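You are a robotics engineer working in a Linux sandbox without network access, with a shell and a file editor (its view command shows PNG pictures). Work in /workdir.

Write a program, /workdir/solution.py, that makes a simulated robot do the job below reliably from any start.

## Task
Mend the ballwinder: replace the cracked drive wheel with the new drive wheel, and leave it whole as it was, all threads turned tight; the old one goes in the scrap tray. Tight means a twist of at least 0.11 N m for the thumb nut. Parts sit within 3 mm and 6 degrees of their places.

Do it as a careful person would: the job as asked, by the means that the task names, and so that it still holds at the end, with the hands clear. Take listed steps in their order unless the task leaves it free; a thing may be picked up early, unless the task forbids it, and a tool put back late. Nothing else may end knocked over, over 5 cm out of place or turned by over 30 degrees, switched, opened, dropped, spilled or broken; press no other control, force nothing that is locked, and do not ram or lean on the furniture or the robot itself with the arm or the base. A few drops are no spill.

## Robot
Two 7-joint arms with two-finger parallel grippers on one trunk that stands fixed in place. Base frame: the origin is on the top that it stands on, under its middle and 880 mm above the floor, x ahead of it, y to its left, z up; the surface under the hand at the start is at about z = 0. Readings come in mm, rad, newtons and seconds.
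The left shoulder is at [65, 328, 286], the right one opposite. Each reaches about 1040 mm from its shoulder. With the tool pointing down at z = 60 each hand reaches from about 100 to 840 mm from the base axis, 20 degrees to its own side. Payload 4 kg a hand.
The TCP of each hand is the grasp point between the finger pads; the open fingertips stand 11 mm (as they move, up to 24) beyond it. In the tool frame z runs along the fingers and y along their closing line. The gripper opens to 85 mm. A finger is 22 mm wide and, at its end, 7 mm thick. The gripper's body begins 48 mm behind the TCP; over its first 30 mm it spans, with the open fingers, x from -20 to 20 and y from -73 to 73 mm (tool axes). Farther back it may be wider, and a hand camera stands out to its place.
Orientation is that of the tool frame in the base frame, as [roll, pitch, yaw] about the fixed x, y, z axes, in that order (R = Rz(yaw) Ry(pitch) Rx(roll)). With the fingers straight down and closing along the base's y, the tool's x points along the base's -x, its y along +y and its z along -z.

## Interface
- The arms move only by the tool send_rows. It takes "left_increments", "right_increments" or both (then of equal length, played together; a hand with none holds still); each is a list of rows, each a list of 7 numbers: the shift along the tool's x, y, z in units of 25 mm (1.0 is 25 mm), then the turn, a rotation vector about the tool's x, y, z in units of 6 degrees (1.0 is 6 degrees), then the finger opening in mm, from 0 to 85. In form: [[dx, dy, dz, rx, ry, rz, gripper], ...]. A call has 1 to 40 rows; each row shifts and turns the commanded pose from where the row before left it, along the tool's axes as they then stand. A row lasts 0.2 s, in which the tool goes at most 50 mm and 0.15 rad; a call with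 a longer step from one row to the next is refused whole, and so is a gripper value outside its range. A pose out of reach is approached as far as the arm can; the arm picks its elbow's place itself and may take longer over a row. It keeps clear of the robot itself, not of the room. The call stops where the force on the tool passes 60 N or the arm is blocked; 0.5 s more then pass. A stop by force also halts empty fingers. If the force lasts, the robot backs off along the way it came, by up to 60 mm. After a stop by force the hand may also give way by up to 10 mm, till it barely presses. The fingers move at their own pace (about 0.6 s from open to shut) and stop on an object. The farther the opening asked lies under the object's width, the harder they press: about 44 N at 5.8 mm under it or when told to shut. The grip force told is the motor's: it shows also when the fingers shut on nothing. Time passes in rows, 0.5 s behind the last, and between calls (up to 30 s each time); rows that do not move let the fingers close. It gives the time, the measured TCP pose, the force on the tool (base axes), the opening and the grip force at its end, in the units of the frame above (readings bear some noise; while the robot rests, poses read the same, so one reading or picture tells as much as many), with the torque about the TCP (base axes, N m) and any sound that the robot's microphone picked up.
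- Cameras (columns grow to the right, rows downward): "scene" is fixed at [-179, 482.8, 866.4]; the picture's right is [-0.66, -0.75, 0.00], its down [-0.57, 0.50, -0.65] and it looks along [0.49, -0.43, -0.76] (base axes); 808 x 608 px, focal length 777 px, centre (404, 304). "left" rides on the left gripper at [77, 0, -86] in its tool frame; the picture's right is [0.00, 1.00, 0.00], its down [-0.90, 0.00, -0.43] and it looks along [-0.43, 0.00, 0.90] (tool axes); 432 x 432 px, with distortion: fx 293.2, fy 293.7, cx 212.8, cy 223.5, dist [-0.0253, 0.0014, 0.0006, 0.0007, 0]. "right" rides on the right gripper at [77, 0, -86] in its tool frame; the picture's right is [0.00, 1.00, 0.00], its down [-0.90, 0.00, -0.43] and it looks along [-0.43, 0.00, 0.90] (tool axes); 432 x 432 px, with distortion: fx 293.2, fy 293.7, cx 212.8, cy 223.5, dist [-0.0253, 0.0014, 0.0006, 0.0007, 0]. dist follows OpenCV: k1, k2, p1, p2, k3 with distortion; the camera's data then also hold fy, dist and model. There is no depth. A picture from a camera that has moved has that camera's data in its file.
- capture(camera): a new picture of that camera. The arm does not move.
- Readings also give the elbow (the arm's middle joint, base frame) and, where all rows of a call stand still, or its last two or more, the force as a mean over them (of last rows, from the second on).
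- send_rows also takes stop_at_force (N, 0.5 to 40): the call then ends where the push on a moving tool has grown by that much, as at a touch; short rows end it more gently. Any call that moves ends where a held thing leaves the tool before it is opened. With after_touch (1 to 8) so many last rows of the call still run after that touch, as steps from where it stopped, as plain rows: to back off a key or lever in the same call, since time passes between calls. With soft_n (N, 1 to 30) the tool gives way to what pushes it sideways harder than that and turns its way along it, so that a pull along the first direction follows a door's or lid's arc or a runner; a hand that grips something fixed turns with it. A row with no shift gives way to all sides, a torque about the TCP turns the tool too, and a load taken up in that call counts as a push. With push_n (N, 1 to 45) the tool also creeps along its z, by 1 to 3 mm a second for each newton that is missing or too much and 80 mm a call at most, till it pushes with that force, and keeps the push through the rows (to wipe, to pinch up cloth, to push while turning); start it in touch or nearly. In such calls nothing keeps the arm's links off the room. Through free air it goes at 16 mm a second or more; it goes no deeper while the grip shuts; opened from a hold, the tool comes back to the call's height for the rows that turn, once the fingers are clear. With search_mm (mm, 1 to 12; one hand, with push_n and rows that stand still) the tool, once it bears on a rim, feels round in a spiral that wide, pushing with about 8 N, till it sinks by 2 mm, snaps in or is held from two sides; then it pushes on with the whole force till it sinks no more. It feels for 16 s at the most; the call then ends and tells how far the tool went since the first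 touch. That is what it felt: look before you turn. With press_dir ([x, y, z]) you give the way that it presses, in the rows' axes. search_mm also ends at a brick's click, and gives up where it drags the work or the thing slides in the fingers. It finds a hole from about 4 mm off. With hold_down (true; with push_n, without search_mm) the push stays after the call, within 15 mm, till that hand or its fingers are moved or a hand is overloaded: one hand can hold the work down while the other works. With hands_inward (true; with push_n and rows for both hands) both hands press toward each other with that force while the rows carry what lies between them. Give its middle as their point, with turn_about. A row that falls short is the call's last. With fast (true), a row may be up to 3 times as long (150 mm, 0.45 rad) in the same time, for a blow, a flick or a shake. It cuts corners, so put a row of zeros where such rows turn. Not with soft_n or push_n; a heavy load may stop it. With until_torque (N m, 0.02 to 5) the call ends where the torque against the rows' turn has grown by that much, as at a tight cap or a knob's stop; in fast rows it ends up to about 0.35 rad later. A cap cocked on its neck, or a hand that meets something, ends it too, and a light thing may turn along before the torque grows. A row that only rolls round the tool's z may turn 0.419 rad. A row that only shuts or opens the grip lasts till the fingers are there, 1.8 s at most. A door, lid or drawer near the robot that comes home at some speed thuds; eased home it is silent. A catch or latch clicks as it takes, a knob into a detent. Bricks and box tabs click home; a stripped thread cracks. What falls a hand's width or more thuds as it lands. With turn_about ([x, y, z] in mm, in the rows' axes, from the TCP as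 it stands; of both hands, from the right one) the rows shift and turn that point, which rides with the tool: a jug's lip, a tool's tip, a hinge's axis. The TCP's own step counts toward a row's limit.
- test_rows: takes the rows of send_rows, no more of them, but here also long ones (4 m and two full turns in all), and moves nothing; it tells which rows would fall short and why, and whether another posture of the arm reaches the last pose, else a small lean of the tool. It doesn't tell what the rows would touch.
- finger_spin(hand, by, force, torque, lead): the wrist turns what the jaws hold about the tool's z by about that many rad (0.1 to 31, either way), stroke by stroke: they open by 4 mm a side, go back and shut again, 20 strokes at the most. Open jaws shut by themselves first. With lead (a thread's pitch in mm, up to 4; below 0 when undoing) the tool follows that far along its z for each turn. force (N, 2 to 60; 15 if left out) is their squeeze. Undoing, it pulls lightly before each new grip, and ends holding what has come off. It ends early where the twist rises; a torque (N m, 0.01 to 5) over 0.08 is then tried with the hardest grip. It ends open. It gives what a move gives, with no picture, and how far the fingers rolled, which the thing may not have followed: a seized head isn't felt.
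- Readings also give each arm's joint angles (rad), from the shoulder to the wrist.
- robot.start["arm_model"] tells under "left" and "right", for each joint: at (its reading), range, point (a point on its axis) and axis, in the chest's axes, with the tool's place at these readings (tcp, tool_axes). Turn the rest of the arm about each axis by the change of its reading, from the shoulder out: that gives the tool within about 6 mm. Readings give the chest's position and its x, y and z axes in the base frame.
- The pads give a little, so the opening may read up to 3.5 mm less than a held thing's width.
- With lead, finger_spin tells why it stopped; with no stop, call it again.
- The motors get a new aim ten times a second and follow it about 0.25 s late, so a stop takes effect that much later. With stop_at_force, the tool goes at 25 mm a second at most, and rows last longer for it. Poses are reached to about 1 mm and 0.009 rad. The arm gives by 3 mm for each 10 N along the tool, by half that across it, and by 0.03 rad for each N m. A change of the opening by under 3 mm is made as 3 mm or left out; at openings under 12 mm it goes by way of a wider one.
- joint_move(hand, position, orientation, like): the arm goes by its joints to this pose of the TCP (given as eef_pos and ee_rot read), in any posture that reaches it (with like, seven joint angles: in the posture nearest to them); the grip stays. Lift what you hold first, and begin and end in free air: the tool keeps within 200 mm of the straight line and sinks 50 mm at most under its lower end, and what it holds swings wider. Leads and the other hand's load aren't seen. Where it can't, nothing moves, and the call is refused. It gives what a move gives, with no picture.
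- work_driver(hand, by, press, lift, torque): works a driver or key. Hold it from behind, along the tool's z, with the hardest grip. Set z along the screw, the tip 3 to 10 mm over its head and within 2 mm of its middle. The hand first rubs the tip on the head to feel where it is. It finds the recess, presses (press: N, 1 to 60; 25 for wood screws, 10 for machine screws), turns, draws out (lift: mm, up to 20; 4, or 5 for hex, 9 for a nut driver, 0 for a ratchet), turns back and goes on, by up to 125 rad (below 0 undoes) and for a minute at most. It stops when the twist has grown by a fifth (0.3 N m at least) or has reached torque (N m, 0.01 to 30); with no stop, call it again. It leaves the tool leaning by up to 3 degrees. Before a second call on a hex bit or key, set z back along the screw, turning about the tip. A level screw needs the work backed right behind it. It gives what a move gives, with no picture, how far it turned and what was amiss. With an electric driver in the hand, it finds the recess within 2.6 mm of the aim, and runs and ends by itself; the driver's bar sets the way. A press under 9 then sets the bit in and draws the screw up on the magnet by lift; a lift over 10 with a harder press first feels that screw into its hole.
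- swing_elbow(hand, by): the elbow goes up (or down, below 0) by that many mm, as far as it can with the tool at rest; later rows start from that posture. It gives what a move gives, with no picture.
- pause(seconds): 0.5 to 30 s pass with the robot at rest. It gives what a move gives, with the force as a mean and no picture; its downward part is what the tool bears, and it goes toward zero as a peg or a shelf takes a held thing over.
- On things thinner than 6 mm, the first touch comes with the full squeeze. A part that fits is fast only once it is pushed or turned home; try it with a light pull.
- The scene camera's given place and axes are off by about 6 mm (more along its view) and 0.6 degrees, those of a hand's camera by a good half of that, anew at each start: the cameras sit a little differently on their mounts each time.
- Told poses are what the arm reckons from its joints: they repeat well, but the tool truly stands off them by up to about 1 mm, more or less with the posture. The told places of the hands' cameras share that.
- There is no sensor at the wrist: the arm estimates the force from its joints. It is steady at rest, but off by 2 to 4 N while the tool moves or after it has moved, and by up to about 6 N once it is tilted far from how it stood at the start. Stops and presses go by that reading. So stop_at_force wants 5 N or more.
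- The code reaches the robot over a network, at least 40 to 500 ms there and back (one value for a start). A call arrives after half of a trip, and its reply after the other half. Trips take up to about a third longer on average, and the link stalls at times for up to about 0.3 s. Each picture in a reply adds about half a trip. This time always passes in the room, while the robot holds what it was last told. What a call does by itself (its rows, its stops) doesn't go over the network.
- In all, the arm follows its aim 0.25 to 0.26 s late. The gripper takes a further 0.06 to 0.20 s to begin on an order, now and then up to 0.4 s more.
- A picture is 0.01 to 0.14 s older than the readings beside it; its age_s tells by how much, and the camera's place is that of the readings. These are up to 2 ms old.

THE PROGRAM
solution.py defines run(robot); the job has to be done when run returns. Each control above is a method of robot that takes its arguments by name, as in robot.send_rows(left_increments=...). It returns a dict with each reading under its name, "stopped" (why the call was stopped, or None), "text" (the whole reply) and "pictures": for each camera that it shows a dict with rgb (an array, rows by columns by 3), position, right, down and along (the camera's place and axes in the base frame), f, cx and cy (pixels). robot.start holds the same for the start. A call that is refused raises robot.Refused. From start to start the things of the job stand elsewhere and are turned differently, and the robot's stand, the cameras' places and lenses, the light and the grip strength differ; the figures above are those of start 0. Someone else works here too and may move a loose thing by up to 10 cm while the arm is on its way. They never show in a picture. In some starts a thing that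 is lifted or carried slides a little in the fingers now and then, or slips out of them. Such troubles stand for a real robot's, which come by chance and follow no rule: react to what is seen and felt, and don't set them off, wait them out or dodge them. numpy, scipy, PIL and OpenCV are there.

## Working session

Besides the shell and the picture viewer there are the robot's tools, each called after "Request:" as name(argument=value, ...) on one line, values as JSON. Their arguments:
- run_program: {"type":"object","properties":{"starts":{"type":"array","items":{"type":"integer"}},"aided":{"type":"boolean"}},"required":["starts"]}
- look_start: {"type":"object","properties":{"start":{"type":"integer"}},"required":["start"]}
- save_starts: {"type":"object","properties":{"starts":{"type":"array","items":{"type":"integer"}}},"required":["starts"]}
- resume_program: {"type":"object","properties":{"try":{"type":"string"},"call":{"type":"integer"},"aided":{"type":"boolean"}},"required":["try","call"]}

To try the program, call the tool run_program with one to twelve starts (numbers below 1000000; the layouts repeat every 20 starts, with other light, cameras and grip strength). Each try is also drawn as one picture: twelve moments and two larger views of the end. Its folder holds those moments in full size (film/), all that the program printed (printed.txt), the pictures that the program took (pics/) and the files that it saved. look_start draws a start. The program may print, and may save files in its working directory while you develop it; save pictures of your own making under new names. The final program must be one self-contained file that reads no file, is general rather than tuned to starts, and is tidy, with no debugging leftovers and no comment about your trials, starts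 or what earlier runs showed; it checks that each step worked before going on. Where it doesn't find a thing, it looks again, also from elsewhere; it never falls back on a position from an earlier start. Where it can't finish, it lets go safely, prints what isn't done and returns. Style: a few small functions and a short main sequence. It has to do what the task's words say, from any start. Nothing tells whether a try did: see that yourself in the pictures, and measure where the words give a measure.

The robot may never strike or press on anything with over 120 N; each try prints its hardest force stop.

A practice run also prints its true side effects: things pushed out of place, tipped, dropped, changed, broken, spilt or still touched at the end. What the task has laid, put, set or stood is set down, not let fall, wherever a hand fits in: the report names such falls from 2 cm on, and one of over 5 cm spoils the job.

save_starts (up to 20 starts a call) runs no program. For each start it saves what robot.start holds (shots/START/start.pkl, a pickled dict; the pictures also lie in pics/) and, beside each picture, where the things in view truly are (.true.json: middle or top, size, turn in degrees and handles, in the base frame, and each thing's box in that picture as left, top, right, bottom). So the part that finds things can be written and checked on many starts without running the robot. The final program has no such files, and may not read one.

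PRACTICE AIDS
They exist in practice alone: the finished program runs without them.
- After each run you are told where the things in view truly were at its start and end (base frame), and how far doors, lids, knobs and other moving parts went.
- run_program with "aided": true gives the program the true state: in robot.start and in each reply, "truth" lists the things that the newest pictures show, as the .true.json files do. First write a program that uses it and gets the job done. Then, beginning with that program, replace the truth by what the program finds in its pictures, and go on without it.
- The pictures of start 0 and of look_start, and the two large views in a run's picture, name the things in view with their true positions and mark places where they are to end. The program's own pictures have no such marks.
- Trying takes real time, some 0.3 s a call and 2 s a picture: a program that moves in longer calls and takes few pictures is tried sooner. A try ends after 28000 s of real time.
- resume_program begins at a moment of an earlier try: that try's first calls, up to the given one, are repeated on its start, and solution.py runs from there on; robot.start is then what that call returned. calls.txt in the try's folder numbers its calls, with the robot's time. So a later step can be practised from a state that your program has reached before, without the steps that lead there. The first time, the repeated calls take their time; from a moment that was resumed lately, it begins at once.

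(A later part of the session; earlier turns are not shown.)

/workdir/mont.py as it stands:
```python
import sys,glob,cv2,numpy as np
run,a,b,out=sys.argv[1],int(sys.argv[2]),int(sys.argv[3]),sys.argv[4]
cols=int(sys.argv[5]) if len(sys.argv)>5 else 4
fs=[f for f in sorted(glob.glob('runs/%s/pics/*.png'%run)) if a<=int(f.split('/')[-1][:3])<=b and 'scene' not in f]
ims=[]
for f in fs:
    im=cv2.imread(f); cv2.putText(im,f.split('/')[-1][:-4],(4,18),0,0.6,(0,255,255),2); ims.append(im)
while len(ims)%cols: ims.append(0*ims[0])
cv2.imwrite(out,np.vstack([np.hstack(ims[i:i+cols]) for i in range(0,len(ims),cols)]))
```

View /workdir/m316.png

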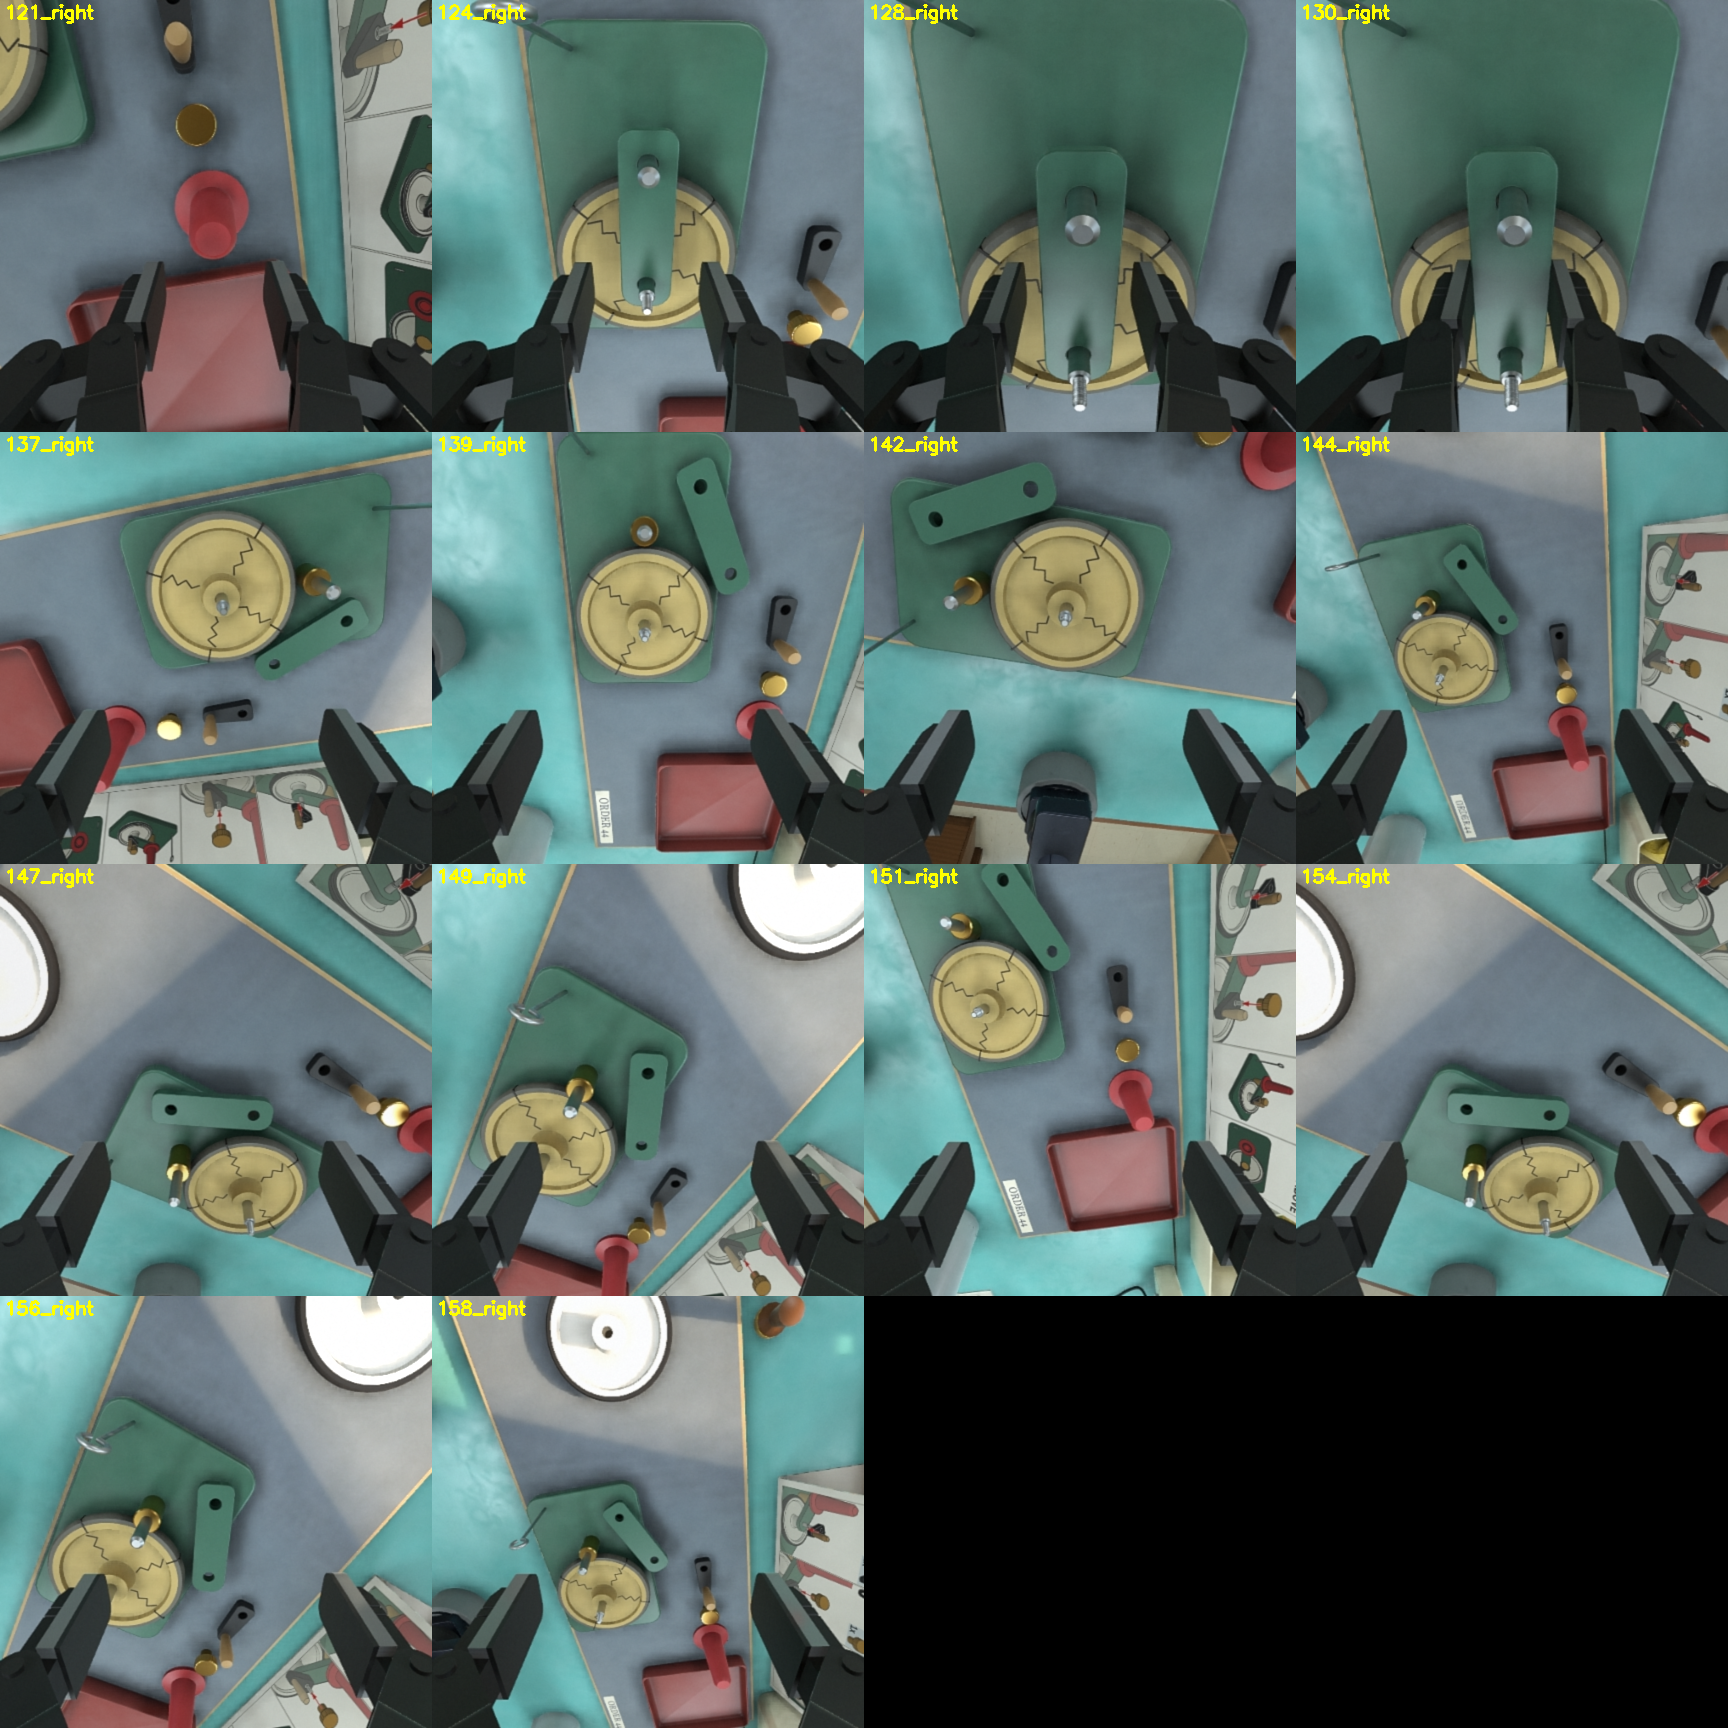

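View /workdir/m317a.png

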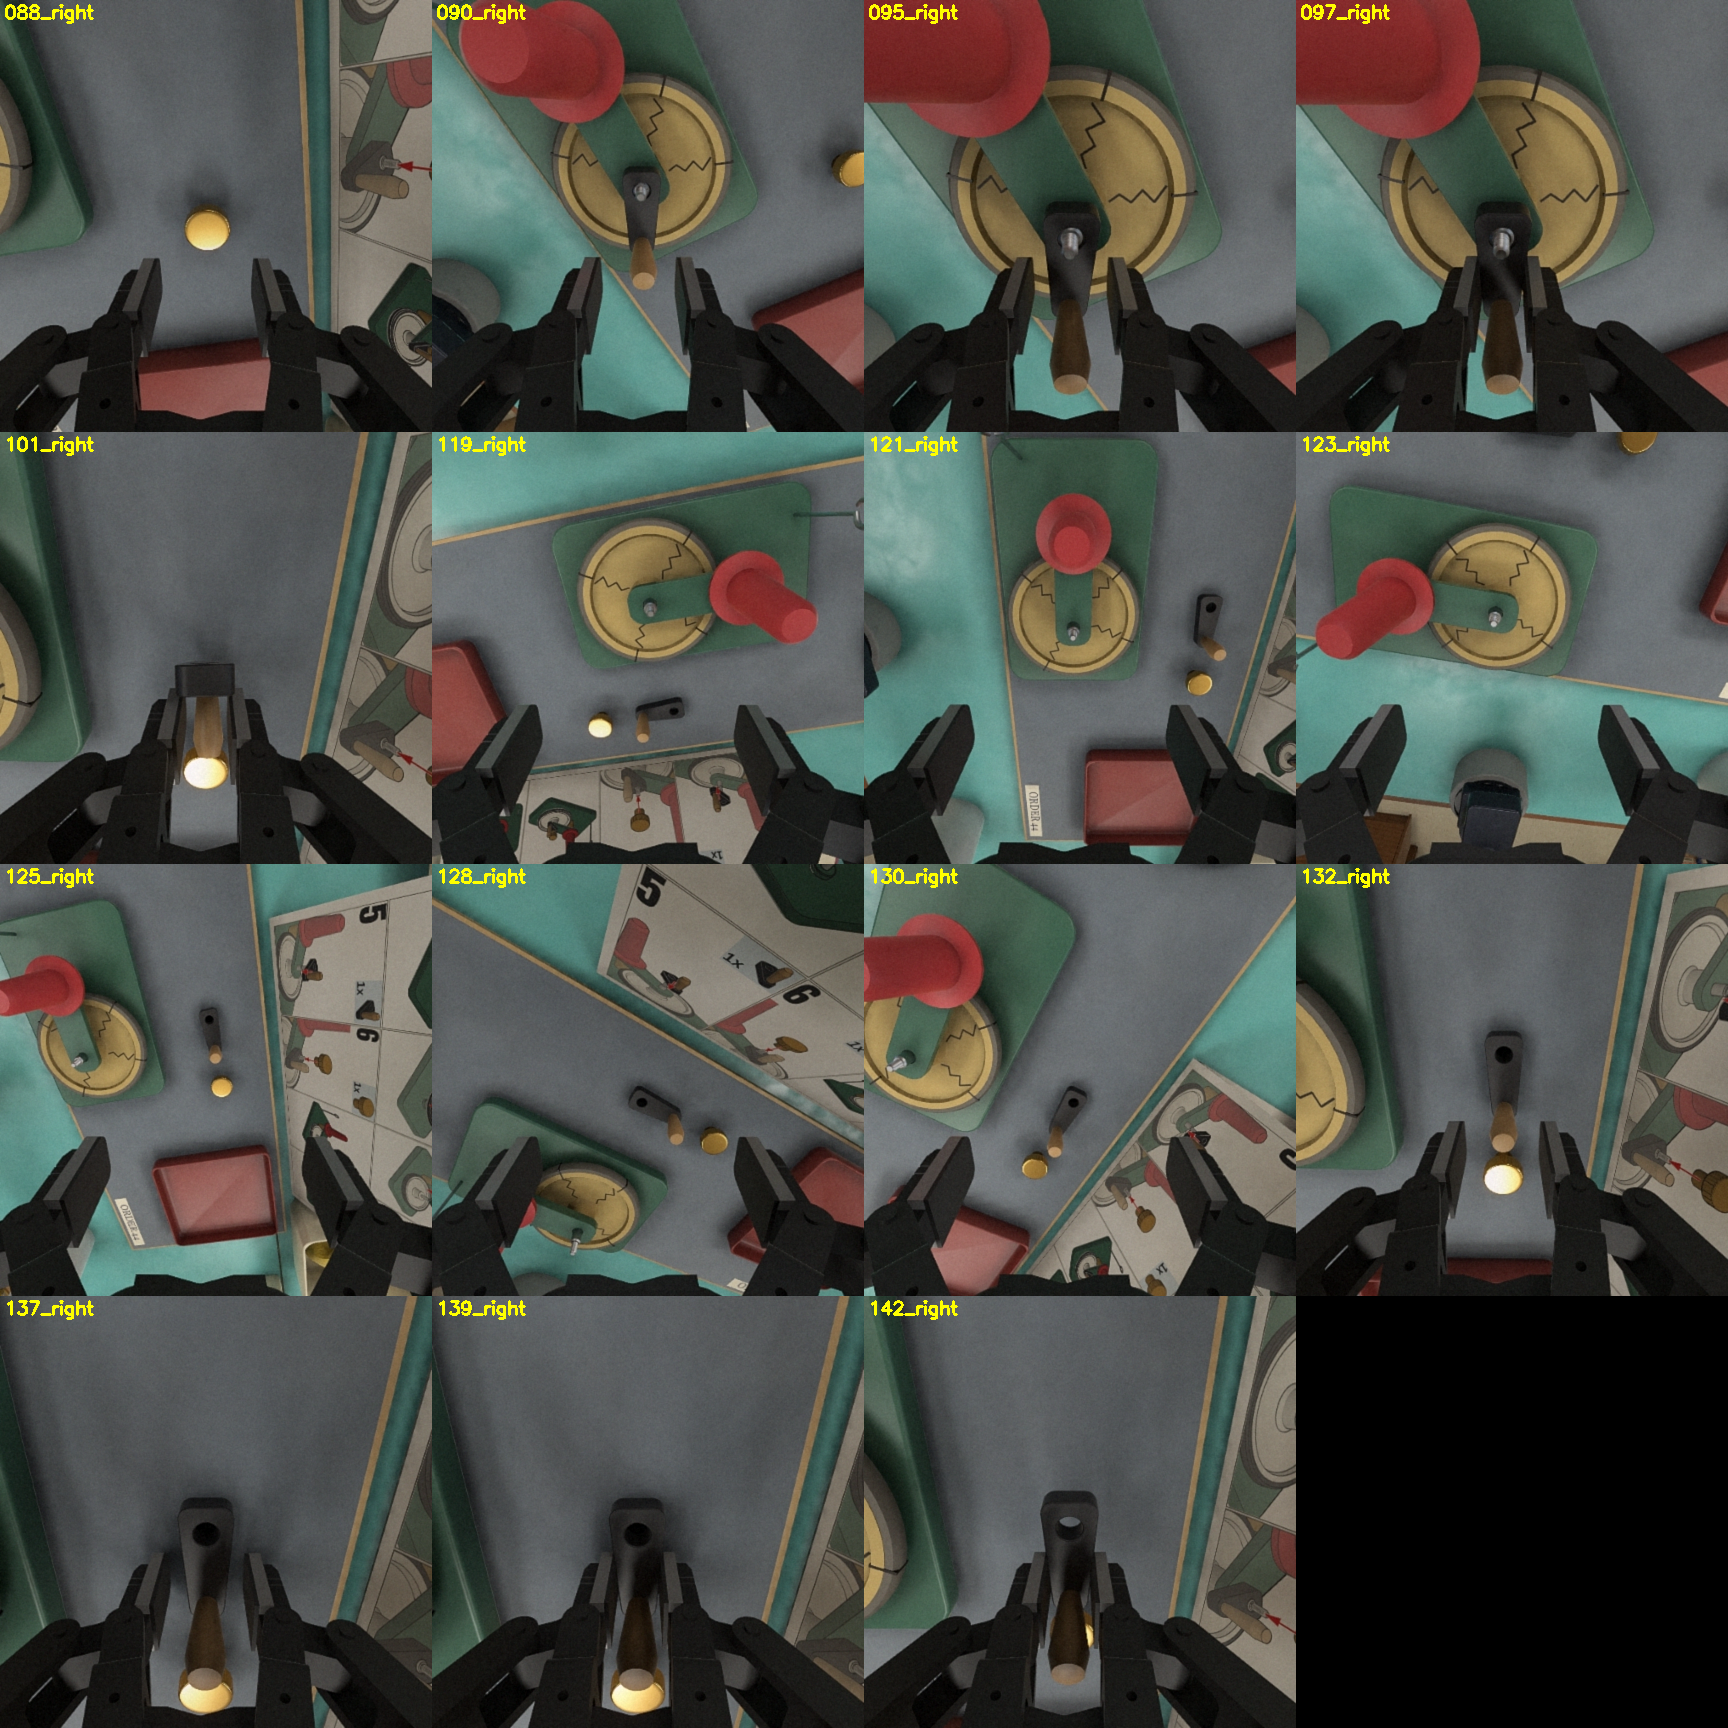

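View /workdir/m317b.png

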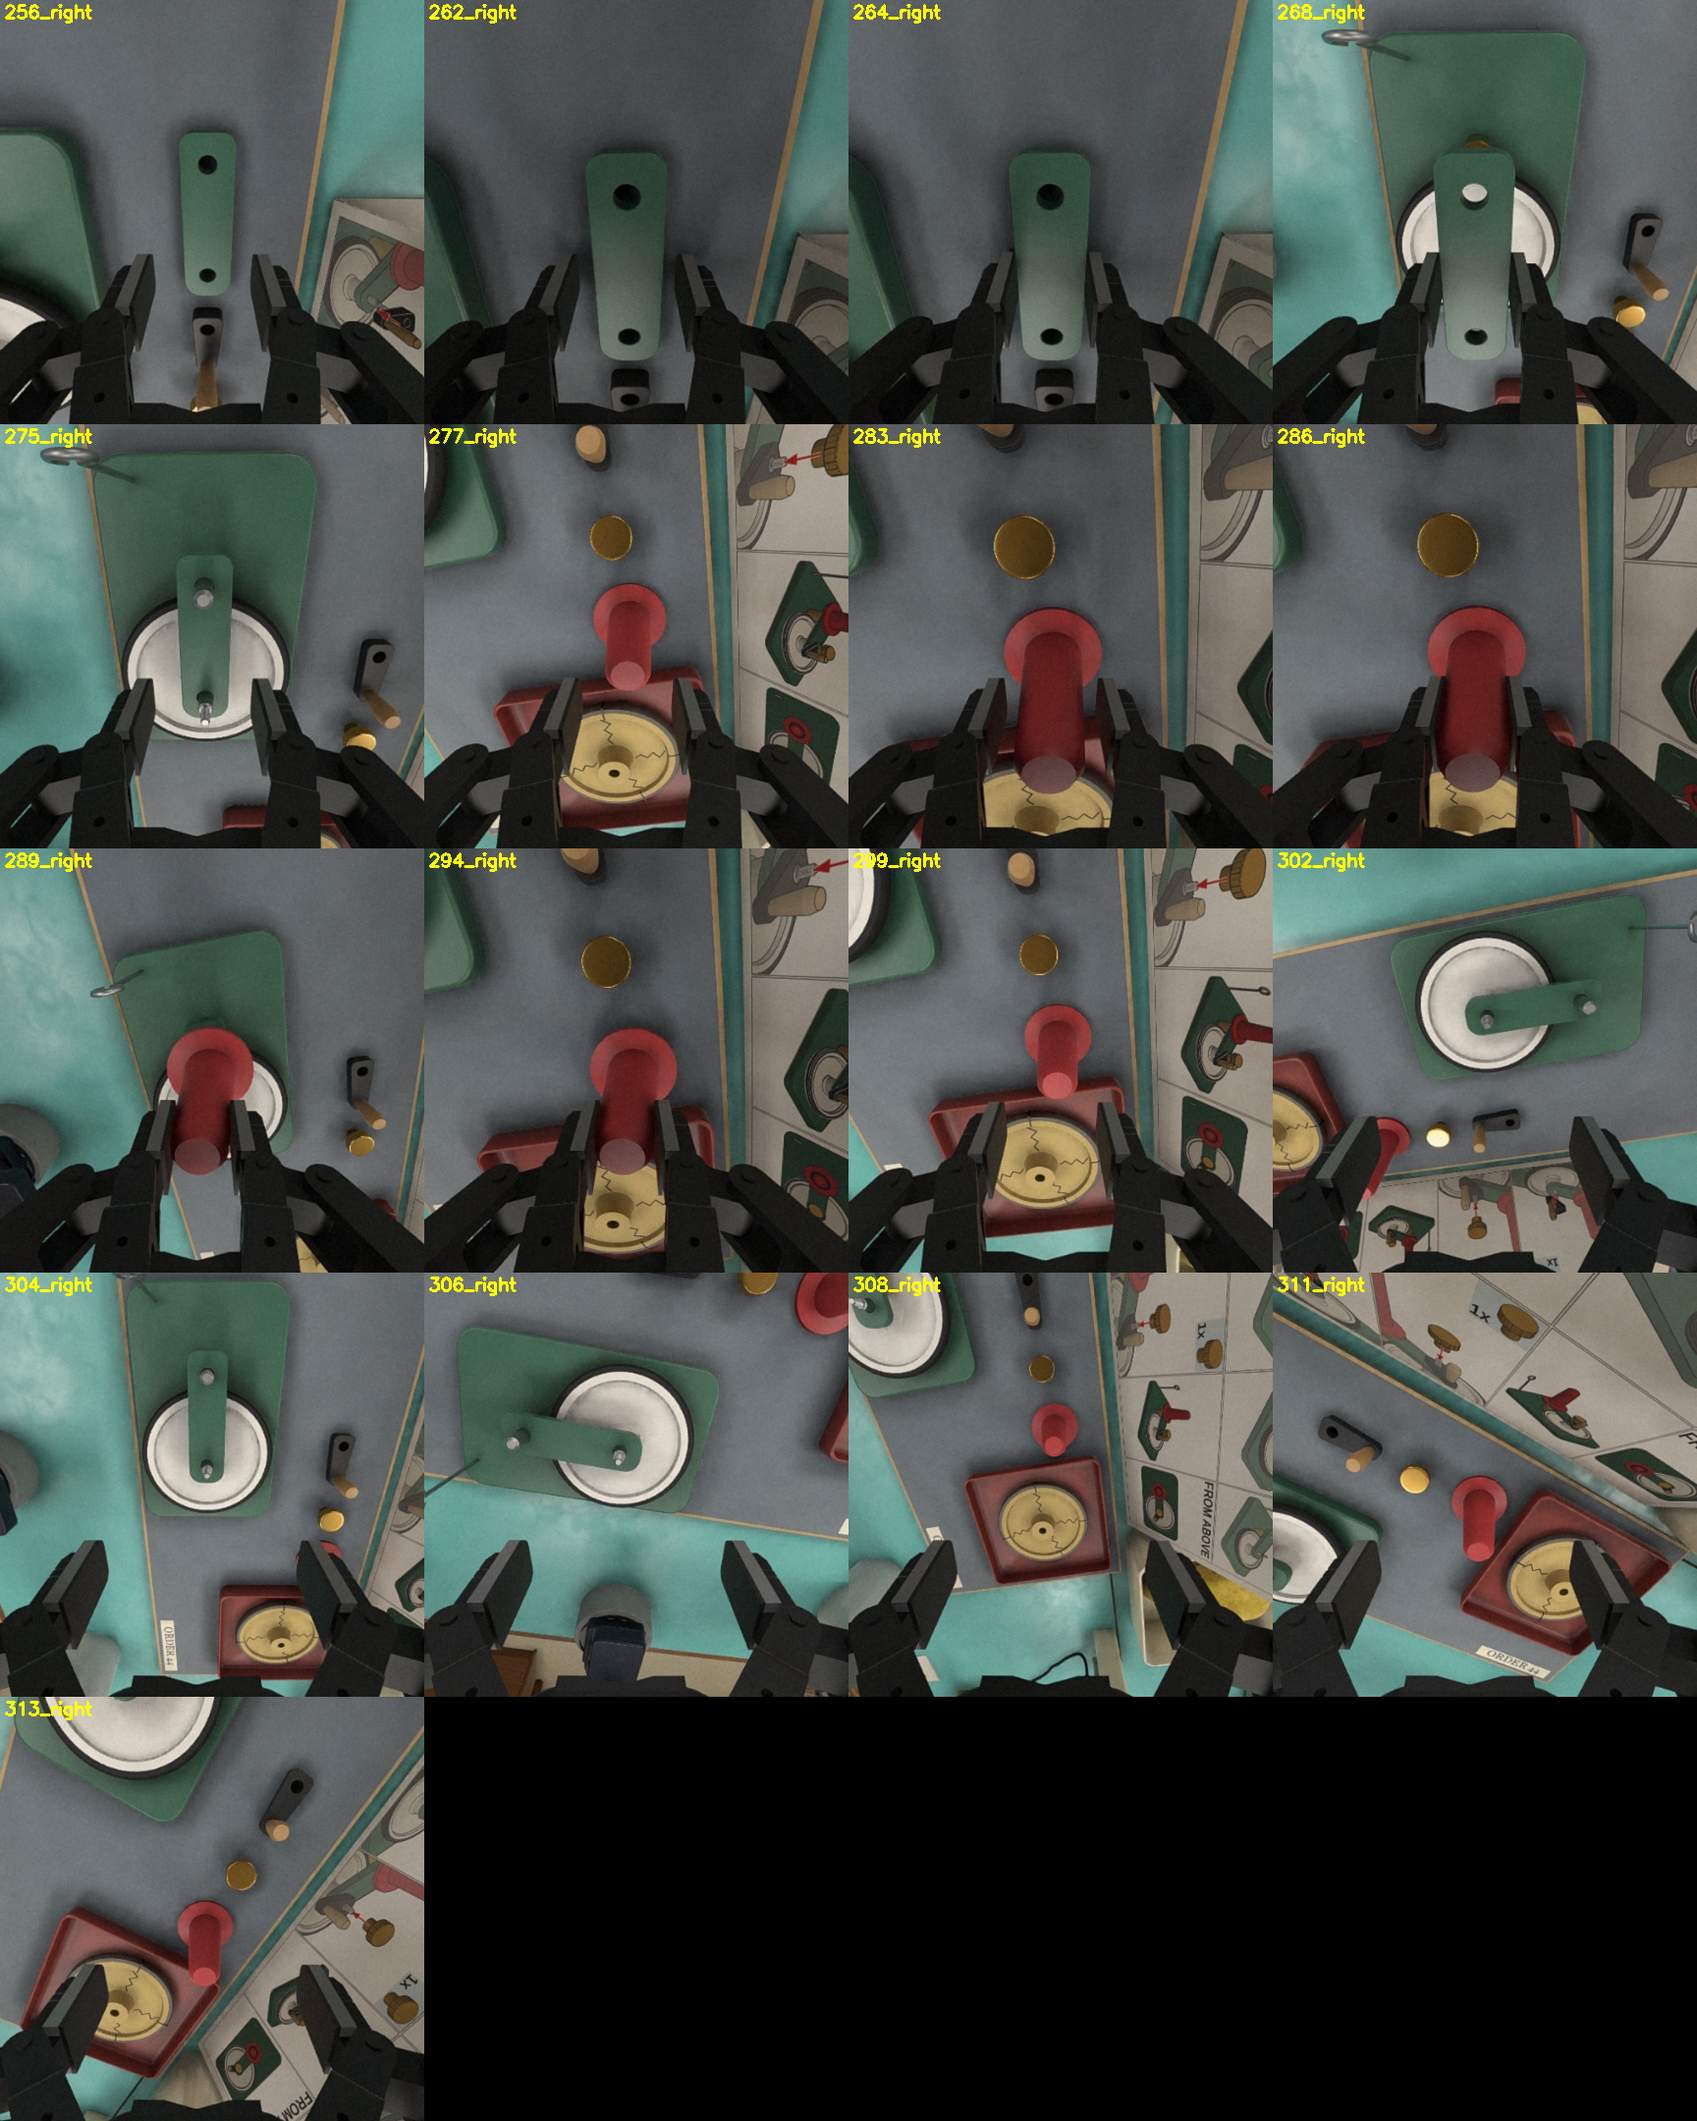

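```bash
cd /workdir && cat fp5.py; cat dv.py; cat sub.py; cat lg.sh; ls src; wc -l src/*; nproc; ls runs/030_start317/pics | tail -3; ls runs/030_start317/film
```

```text
exec(open('fp4.py').read().split("if __name__=='__main__':\n    k=")[0])
for c in cases[9+int(sys.argv[1])::2]: go(*c)
import pickle,glob,sys,time
for f in ('a_head','b_shapes','c_vision','d_find'): exec(open(f'/workdir/src/{f}.py').read())
np.set_printoptions(precision=2, suppress=True, linewidth=170)
def load(f,mount=None):
    d=pickle.load(open('/workdir/runs/'+f+'.pkl','rb')); h=list(d['pictures'])[0]
    T=np.eye(4); T[:3,:3]=Rotation.from_euler('xyz',d[h+'_ee_rot']).as_matrix(); T[:3,3]=d[h+'_eef_pos']
    M=Mount(d['pictures'][h],T)
    if 'told' in d: M.told=d['told']
    else: M.told=pose((77,0,-86))@pose(turn=(0,-25.5,0))@upright(yaw=90)
    if mount is not None: M.correction=mount
    v=View(d['pictures'][h],T,d[h+'_gripper_width'],M); v.camera=lambda: v.tool@M.pose()
    v.rgb=np.asarray(d['pictures'][h]['rgb']); v.truth={t['name']:t for t in d.get('truth',[]) if 'centre' in t}; v.name=f
    return v
def draw(v,things,sc=2,crop=None,fingers=False,all_=False,bg=None):
    im=cv2.cvtColor(v.rgb,cv2.COLOR_RGB2BGR) if bg is None else bg
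    im=cv2.resize(im,None,fx=sc,fy=sc,interpolation=cv2.INTER_CUBIC)
    P=lambda p:(int(round((p[0]+.5)*sc-.5)),int(round((p[1]+.5)*sc-.5)))
    for shape,where,others in things:
        l=outline(v,shape,where,others)
        if not len(l.points): continue
        px=v.project(apply(where,l.points)); f,w=edges_near(v,l,where,2.5)
        for p,q,ww in zip(px,f,w):
            cv2.circle(im,P(p),1,(0,255,0) if ww>0 and np.linalg.norm(p-q)<1.5 else (255,0,255),-1)
    if fingers:
        for s in finger_solids(v.opening):
            q=v.project(apply(v.tool,s)); o=hull_of(q)[0]
            cv2.polylines(im,[np.array([P(p) for p in q[o]])],True,(0,255,255),1)
    if crop is not None:
        x,y,r=crop; im=cv2.getRectSubPix(im,(2*r*sc,2*r*sc),(x*sc,y*sc))
    cv2.putText(im,v.name,(4,14),0,0.45,(0,255,255),1)
    return im
def sheet(ims,cols,out='my/m1.png'):
    ims=list(ims)
    while len(ims)%cols: ims.append(np.zeros_like(ims[0]))
    cv2.imwrite(out,np.vstack([np.hstack(ims[i:i+cols]) for i in range(0,len(ims),cols)]))
def loadv(run,n):
    d=pickle.load(open('/workdir/runs/%s/v%03d.pkl'%(run,n),'rb'))
    v=load('%s/v%03d'%(run,n),d['mount']); v.poses=d['poses']; v.load=d['load']; v.d=d
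    v.bench=Bench()
    for t in v.bench.things: t.pose=d['poses'][t.name]
    return v
def show(run,ns,cols=4,sc=1,over=True):
    ims=[]
    for n in ns:
        v=loadv(run,n) if isinstance(n,int) else loadv(*n); b=v.bench
        ims.append(draw(v,[(t.shape,t.pose,b.around(t)) for t in b.things if t.pose is not None and over],sc))
    sheet(ims,cols)
def sub(p, pairs):
    s=open(p).read()
    for a,b in pairs:
        assert s.count(a)==1, (p,a,s.count(a))
        s=s.replace(a,b)
    open(p,'w').write(s)
#!/bin/bash
for d in /workdir/runs/$1_start*; do echo; echo == ${d##*/};  grep -E ">>|!!|send|screw|SLID" $d/log.txt | grep -v -E "heard: (pop|snap)|new wheel is in" | sed 's/; the commanded pose is now the measured one//; s/stopped in row/r/g; s/the torque grew by the amount asked/TQ/; s/ (right hand)//; s/     send \[\]//; s/ None$//; s/] r [0-9].*the tool/]/' | cut -c1-170| awk '/TQ/{printf "%s:%s ", $1,$3; next} /screw_down/{print "depth",$4; next} {print}' | head -${2:-16}; done
a_head.py
b_shapes.py
c_vision.py
d_find.py
e_hand.py
f_job.py
y_drop.py
z_dev.py
   77 src/a_head.py
  161 src/b_shapes.py
  183 src/c_vision.py
   60 src/d_find.py
  152 src/e_hand.py
  569 src/f_job.py
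   33 src/y_drop.py
   88 src/z_dev.py
 1323 total
2
472_right.png
474_right.json
474_right.png
00_0s.png
01_44s.png
02_101s.png
03_145s.png
04_191s.png
05_239s.png
06_373s.png
07_461s.png
08_573s.png
09_729s.png
10_1095s.png
11_1265s.png
```

```bash
cd /workdir && ls -d runs/* | tr '\n' ' '; du -sh runs; df -h /workdir | tail -1; ls *.py | tr '\n' ' '; sed -n 236,300p runs/030_start317/calls.txt | tr '\n' ';'
```

```text
runs/002_start0 runs/003_start0 runs/004_start0 runs/005_start0 runs/006_start0 runs/007_start0 runs/008_start0 runs/009_start0 runs/010_start0 runs/011_start0 runs/012_start0 runs/013_start0 runs/014_start1 runs/014_start14 runs/014_start2 runs/014_start5 runs/015_start0 runs/015_start1 runs/015_start14 runs/015_start7 runs/016_start0 runs/016_start10 runs/016_start11 runs/016_start14 runs/016_start2 runs/016_start3 runs/016_start4 runs/016_start5 runs/016_start6 runs/016_start7 runs/016_start8 runs/016_start9 runs/017_start0 runs/017_start1 runs/018_start0 runs/018_start1 runs/018_start14 runs/018_start7 runs/019_start102 runs/019_start103 runs/019_start104 runs/019_start105 runs/019_start106 runs/019_start108 runs/020_start109 runs/020_start110 runs/020_start111 runs/020_start112 runs/020_start113 runs/020_start115 runs/020_start116 runs/020_start117 runs/021_start212 runs/021_start215 runs/021_start218 runs/021_start219 runs/022_start120 runs/022_start121 runs/022_start122 runs/022_start123 runs/022_start124 runs/022_start125 runs/022_start126 runs/022_start127 runs/022_start128 runs/022_start129 runs/022_start130 runs/022_start131 runs/023_start120 runs/023_start121 runs/023_start122 runs/023_start123 runs/024_start120 runs/024_start121 runs/024_start122 runs/024_start123 runs/025_start120 runs/025_start121 runs/025_start122 runs/025_start123 runs/026_start120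 runs/026_start121 runs/026_start122 runs/027_start120 runs/028_start121 runs/029_start300 runs/029_start301 runs/029_start302 runs/029_start303 runs/029_start304 runs/029_start305 runs/029_start306 runs/029_start307 runs/029_start308 runs/029_start309 runs/029_start310 runs/029_start311 runs/030_start312 runs/030_start313 runs/030_start314 runs/030_start315 runs/030_start316 runs/030_start317 runs/030_start318 runs/030_start319 runs/030_start320 runs/030_start321 runs/030_start322 runs/030_start323 4.0G	runs
/dev/vda        252G  5.5G   76G   7% /
alt.py chk.py dv.py ex1.py ex2.py ex3.py ex4.py ex5.py ex6.py ex7.py ex8.py fp.py fp2.py fp3.py fp4.py fp5.py geo.py geo2.py geo3.py geo4.py gp.py lib0.py locked_021.py locked_029.py mc1.py mont.py pm.py res.py sf.py sl.py solution.py st.py sub.py summ.py sw.py t1.py t2.py t3.py t4.py t5.py t6.py 236 551.1 s send_rows;237 554.3 s send_rows;238 555.6 s send_rows;239 557.2 s send_rows;240 557.7 s capture;241 560.7 s send_rows;242 561.3 s capture;243 562.9 s send_rows;244 566.4 s send_rows;245 567.6 s send_rows;246 568.8 s send_rows;247 570.0 s send_rows;248 570.5 s capture;249 572.7 s send_rows;250 573.2 s capture;251 575.4 s send_rows;252 578.6 s send_rows;253 579.1 s capture;254 581.5 s send_rows;255 587.9 s send_rows;256 589.7 s send_rows;257 592.7 s send_rows;258 593.2 s capture;259 595.4 s send_rows;260 597.3 s send_rows;261 598.9 s send_rows;262 600.5 s send_rows;263 601.0 s capture;264 605.3 s send_rows;265 605.8 s capture;266 609.5 s send_rows;267 610.0 s capture;268 613.7 s send_rows;269 614.1 s capture;270 617.8 s send_rows;271 618.2 s capture;272 651.3 s send_rows;273 651.8 s capture;274 657.3 s send_rows;275 657.7 s capture;276 662.3 s send_rows;277 662.8 s capture;278 664.4 s send_rows;279 668.0 s send_rows;280 668.5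 s capture;281 670.9 s send_rows;282 671.4 s capture;283 673.6 s send_rows;284 676.2 s send_rows;285 677.9 s send_rows;286 679.0 s send_rows;287 682.6 s send_rows;288 683.1 s capture;289 686.8 s send_rows;290 687.3 s capture;291 691.0 s send_rows;292 691.5 s capture;293 695.0 s send_rows;294 695.5 s capture;295 728.7 s send_rows;296 729.2 s capture;297 735.4 s send_rows;298 735.9 s capture;299 744.7 s send_rows;300 745.3 s capture;
```

```bash
cd /workdir && cat fp4.py; python3 mont.py 030_start317 314 400 m317c.png 5; sed -n 300,345p runs/030_start317/calls.txt | tr '\n' ';'; sed -n 1,30p src/f_job.py
```

```text
exec(open('fp.py').read().split('if __name__')[0])
class Fake:
    side='right'; sign=-1; load=None
    def __init__(s,vs): s.vs=list(vs); s.bench=vs[0].bench
    def look_from(s,*a):
        if not s.vs: raise Stuck('no more')
        return s.vs.pop(0)
def go(run,ns,name,falls=None):
    vs=[loadv(run,n) for n in ns]; h=Fake(vs); b=h.bench; t=[t for t in b.things if t.name==name][0]
    tr=[v.truth[TN[name]] for v in vs if TN[name] in v.truth][0]; t0=time.time()
    t.pose=upright(*vs[0].tool[:2,3],BOARD,90)
    if falls and name=='thumb nut': t.falls=falls
    try: w=find_part(h,t); r='err %s tilt %.0f'%(np.round(apply(w,CEN[name])-tr['centre'],1),tilt_of(w))
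    except Stuck as e: r=str(e)
    print(run,ns[-1],name,'true tilt',tr['tilt'],'|',r,'%.0fs'%(time.time()-t0),flush=True)
tri=lambda n:(n-2,n-1,n)
cases=[('026_start120',tri(n),'thumb nut') for n in (13,21,37,45)]+[('025_start122',tri(n),'thumb nut') for n in (13,21)]+[('026_start122',tri(n),'thumb nut') for n in (13,33,43)]+\
 [('024_start123',(55,56,57),'new wheel'),('024_start123',(38,39,40),'cracked wheel'),('025_start123',tri(44),'cracked wheel'),('025_start123',tri(63),'new wheel'),('025_start120',tri(45),'bridge'),('025_start123',tri(78),'bridge'),('026_start121',tri(23),'cone'),('026_start121',tri(88),'crank'),('026_start122',tri(103),'cone')]
if __name__=='__main__':
    k=float(sys.argv[1]); FREE=(6,6,10,k,k,6)
    falls=[(0,30,0),(0,63,0),(0,90,0),(0,180,0)] if sys.argv[2]=='1' else None
    for c in cases[:int(sys.argv[3])]: go(*c,falls)
300 745.3 s capture;301 746.8 s send_rows;302 749.4 s send_rows;303 750.6 s send_rows;304 752.8 s send_rows;305 759.8 s send_rows;306 760.3 s capture;307 764.0 s send_rows;308 764.6 s capture;309 768.2 s send_rows;310 768.7 s capture;311 772.3 s send_rows;312 772.8 s capture;313 805.8 s send_rows;314 806.3 s capture;315 812.0 s send_rows;316 812.5 s capture;317 817.2 s send_rows;318 817.6 s capture;319 819.1 s send_rows;320 821.8 s send_rows;321 822.9 s send_rows;322 825.1 s send_rows;323 827.7 s send_rows;324 828.2 s capture;325 831.9 s send_rows;326 832.3 s capture;327 836.0 s send_rows;328 836.5 s capture;329 840.1 s send_rows;330 840.6 s capture;331 873.6 s send_rows;332 874.1 s capture;333 879.7 s send_rows;334 880.2 s capture;335 888.3 s send_rows;336 888.8 s capture;337 890.3 s send_rows;338 893.0 s send_rows;339 894.1 s send_rows;340 896.3 s send_rows;341 903.4 s send_rows;342 903.9 s capture;343 907.5 s send_rows;344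 908.0 s capture;345 911.7 s send_rows;# ---------------------------------------------------------------- finding the things

SURE = 0.4   # the share of its outline that has to be met for a thing to be seen where it is expected
FOUND = 0.7  # the same for a thing that is searched for


def easy_yaw(hand):
    """The tool's yaw for round things and for looking round."""
    return -100 if hand.side == "right" else 70


def is_wheel(hand, thing):
    return thing in (hand.bench.old_wheel, hand.bench.new_wheel)


def glimpse(hand, thing, view):
    """Is the thing about where it is believed to be? If so, its pose is brought up to date."""
    where, share = fit_pose([view], thing.shape, thing.pose, hand.bench.around(thing))
    if share >= SURE:
        thing.pose = where
    return share >= SURE


def lookouts(hand, near):
    """Pictures from above, first of the given place and then of those round it, each with its place."""
    for x, y in ((0, 0), (0, -110), (0, 110), (-90, 0), (90, 0)):
        place = levelled(shifted(near, x, y), BOARD)
        hand.opening = 0 if hand.load else 85
        yield hand.look_from((*place[:2, 3], 290), easy_yaw(hand)), place
```

View /workdir/m317c.png

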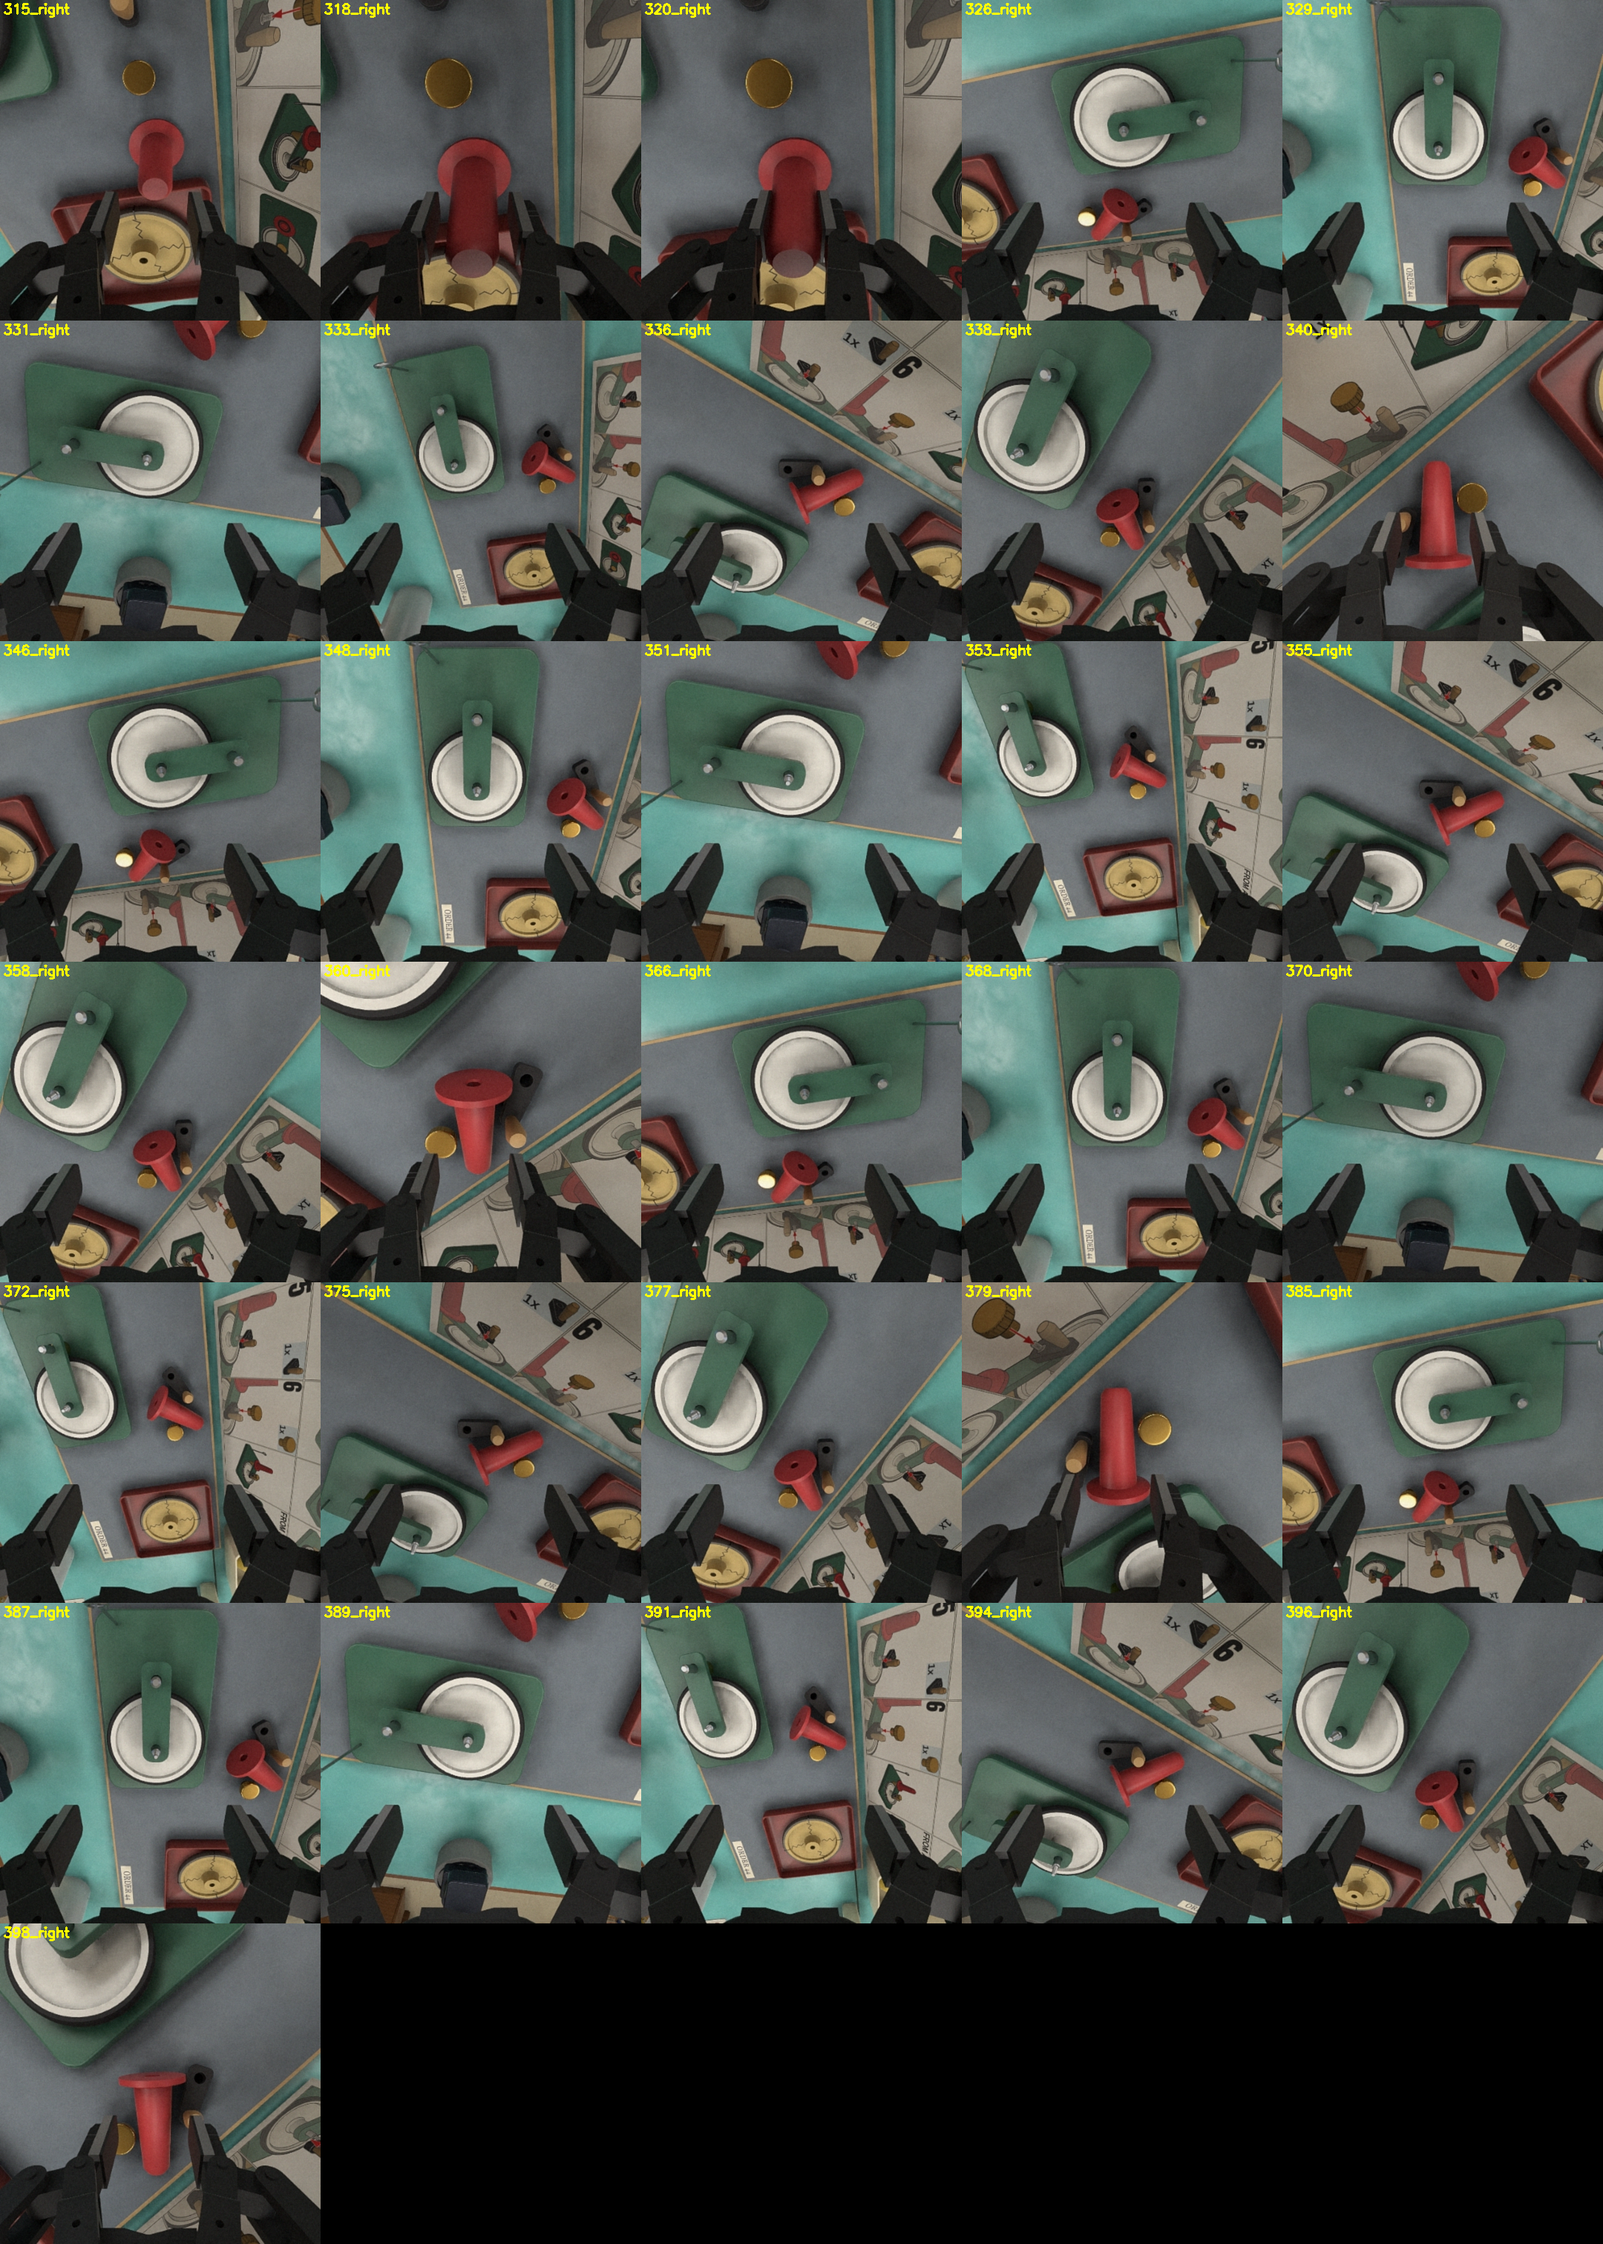

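Request:
save_starts(starts=[316,317])

```text
shots/316: start.pkl, pics/000_scene.true.json, pics/000_right.true.json, pics/000_left.true.json
shots/317: start.pkl, pics/000_scene.true.json, pics/000_right.true.json, pics/000_left.true.json
```

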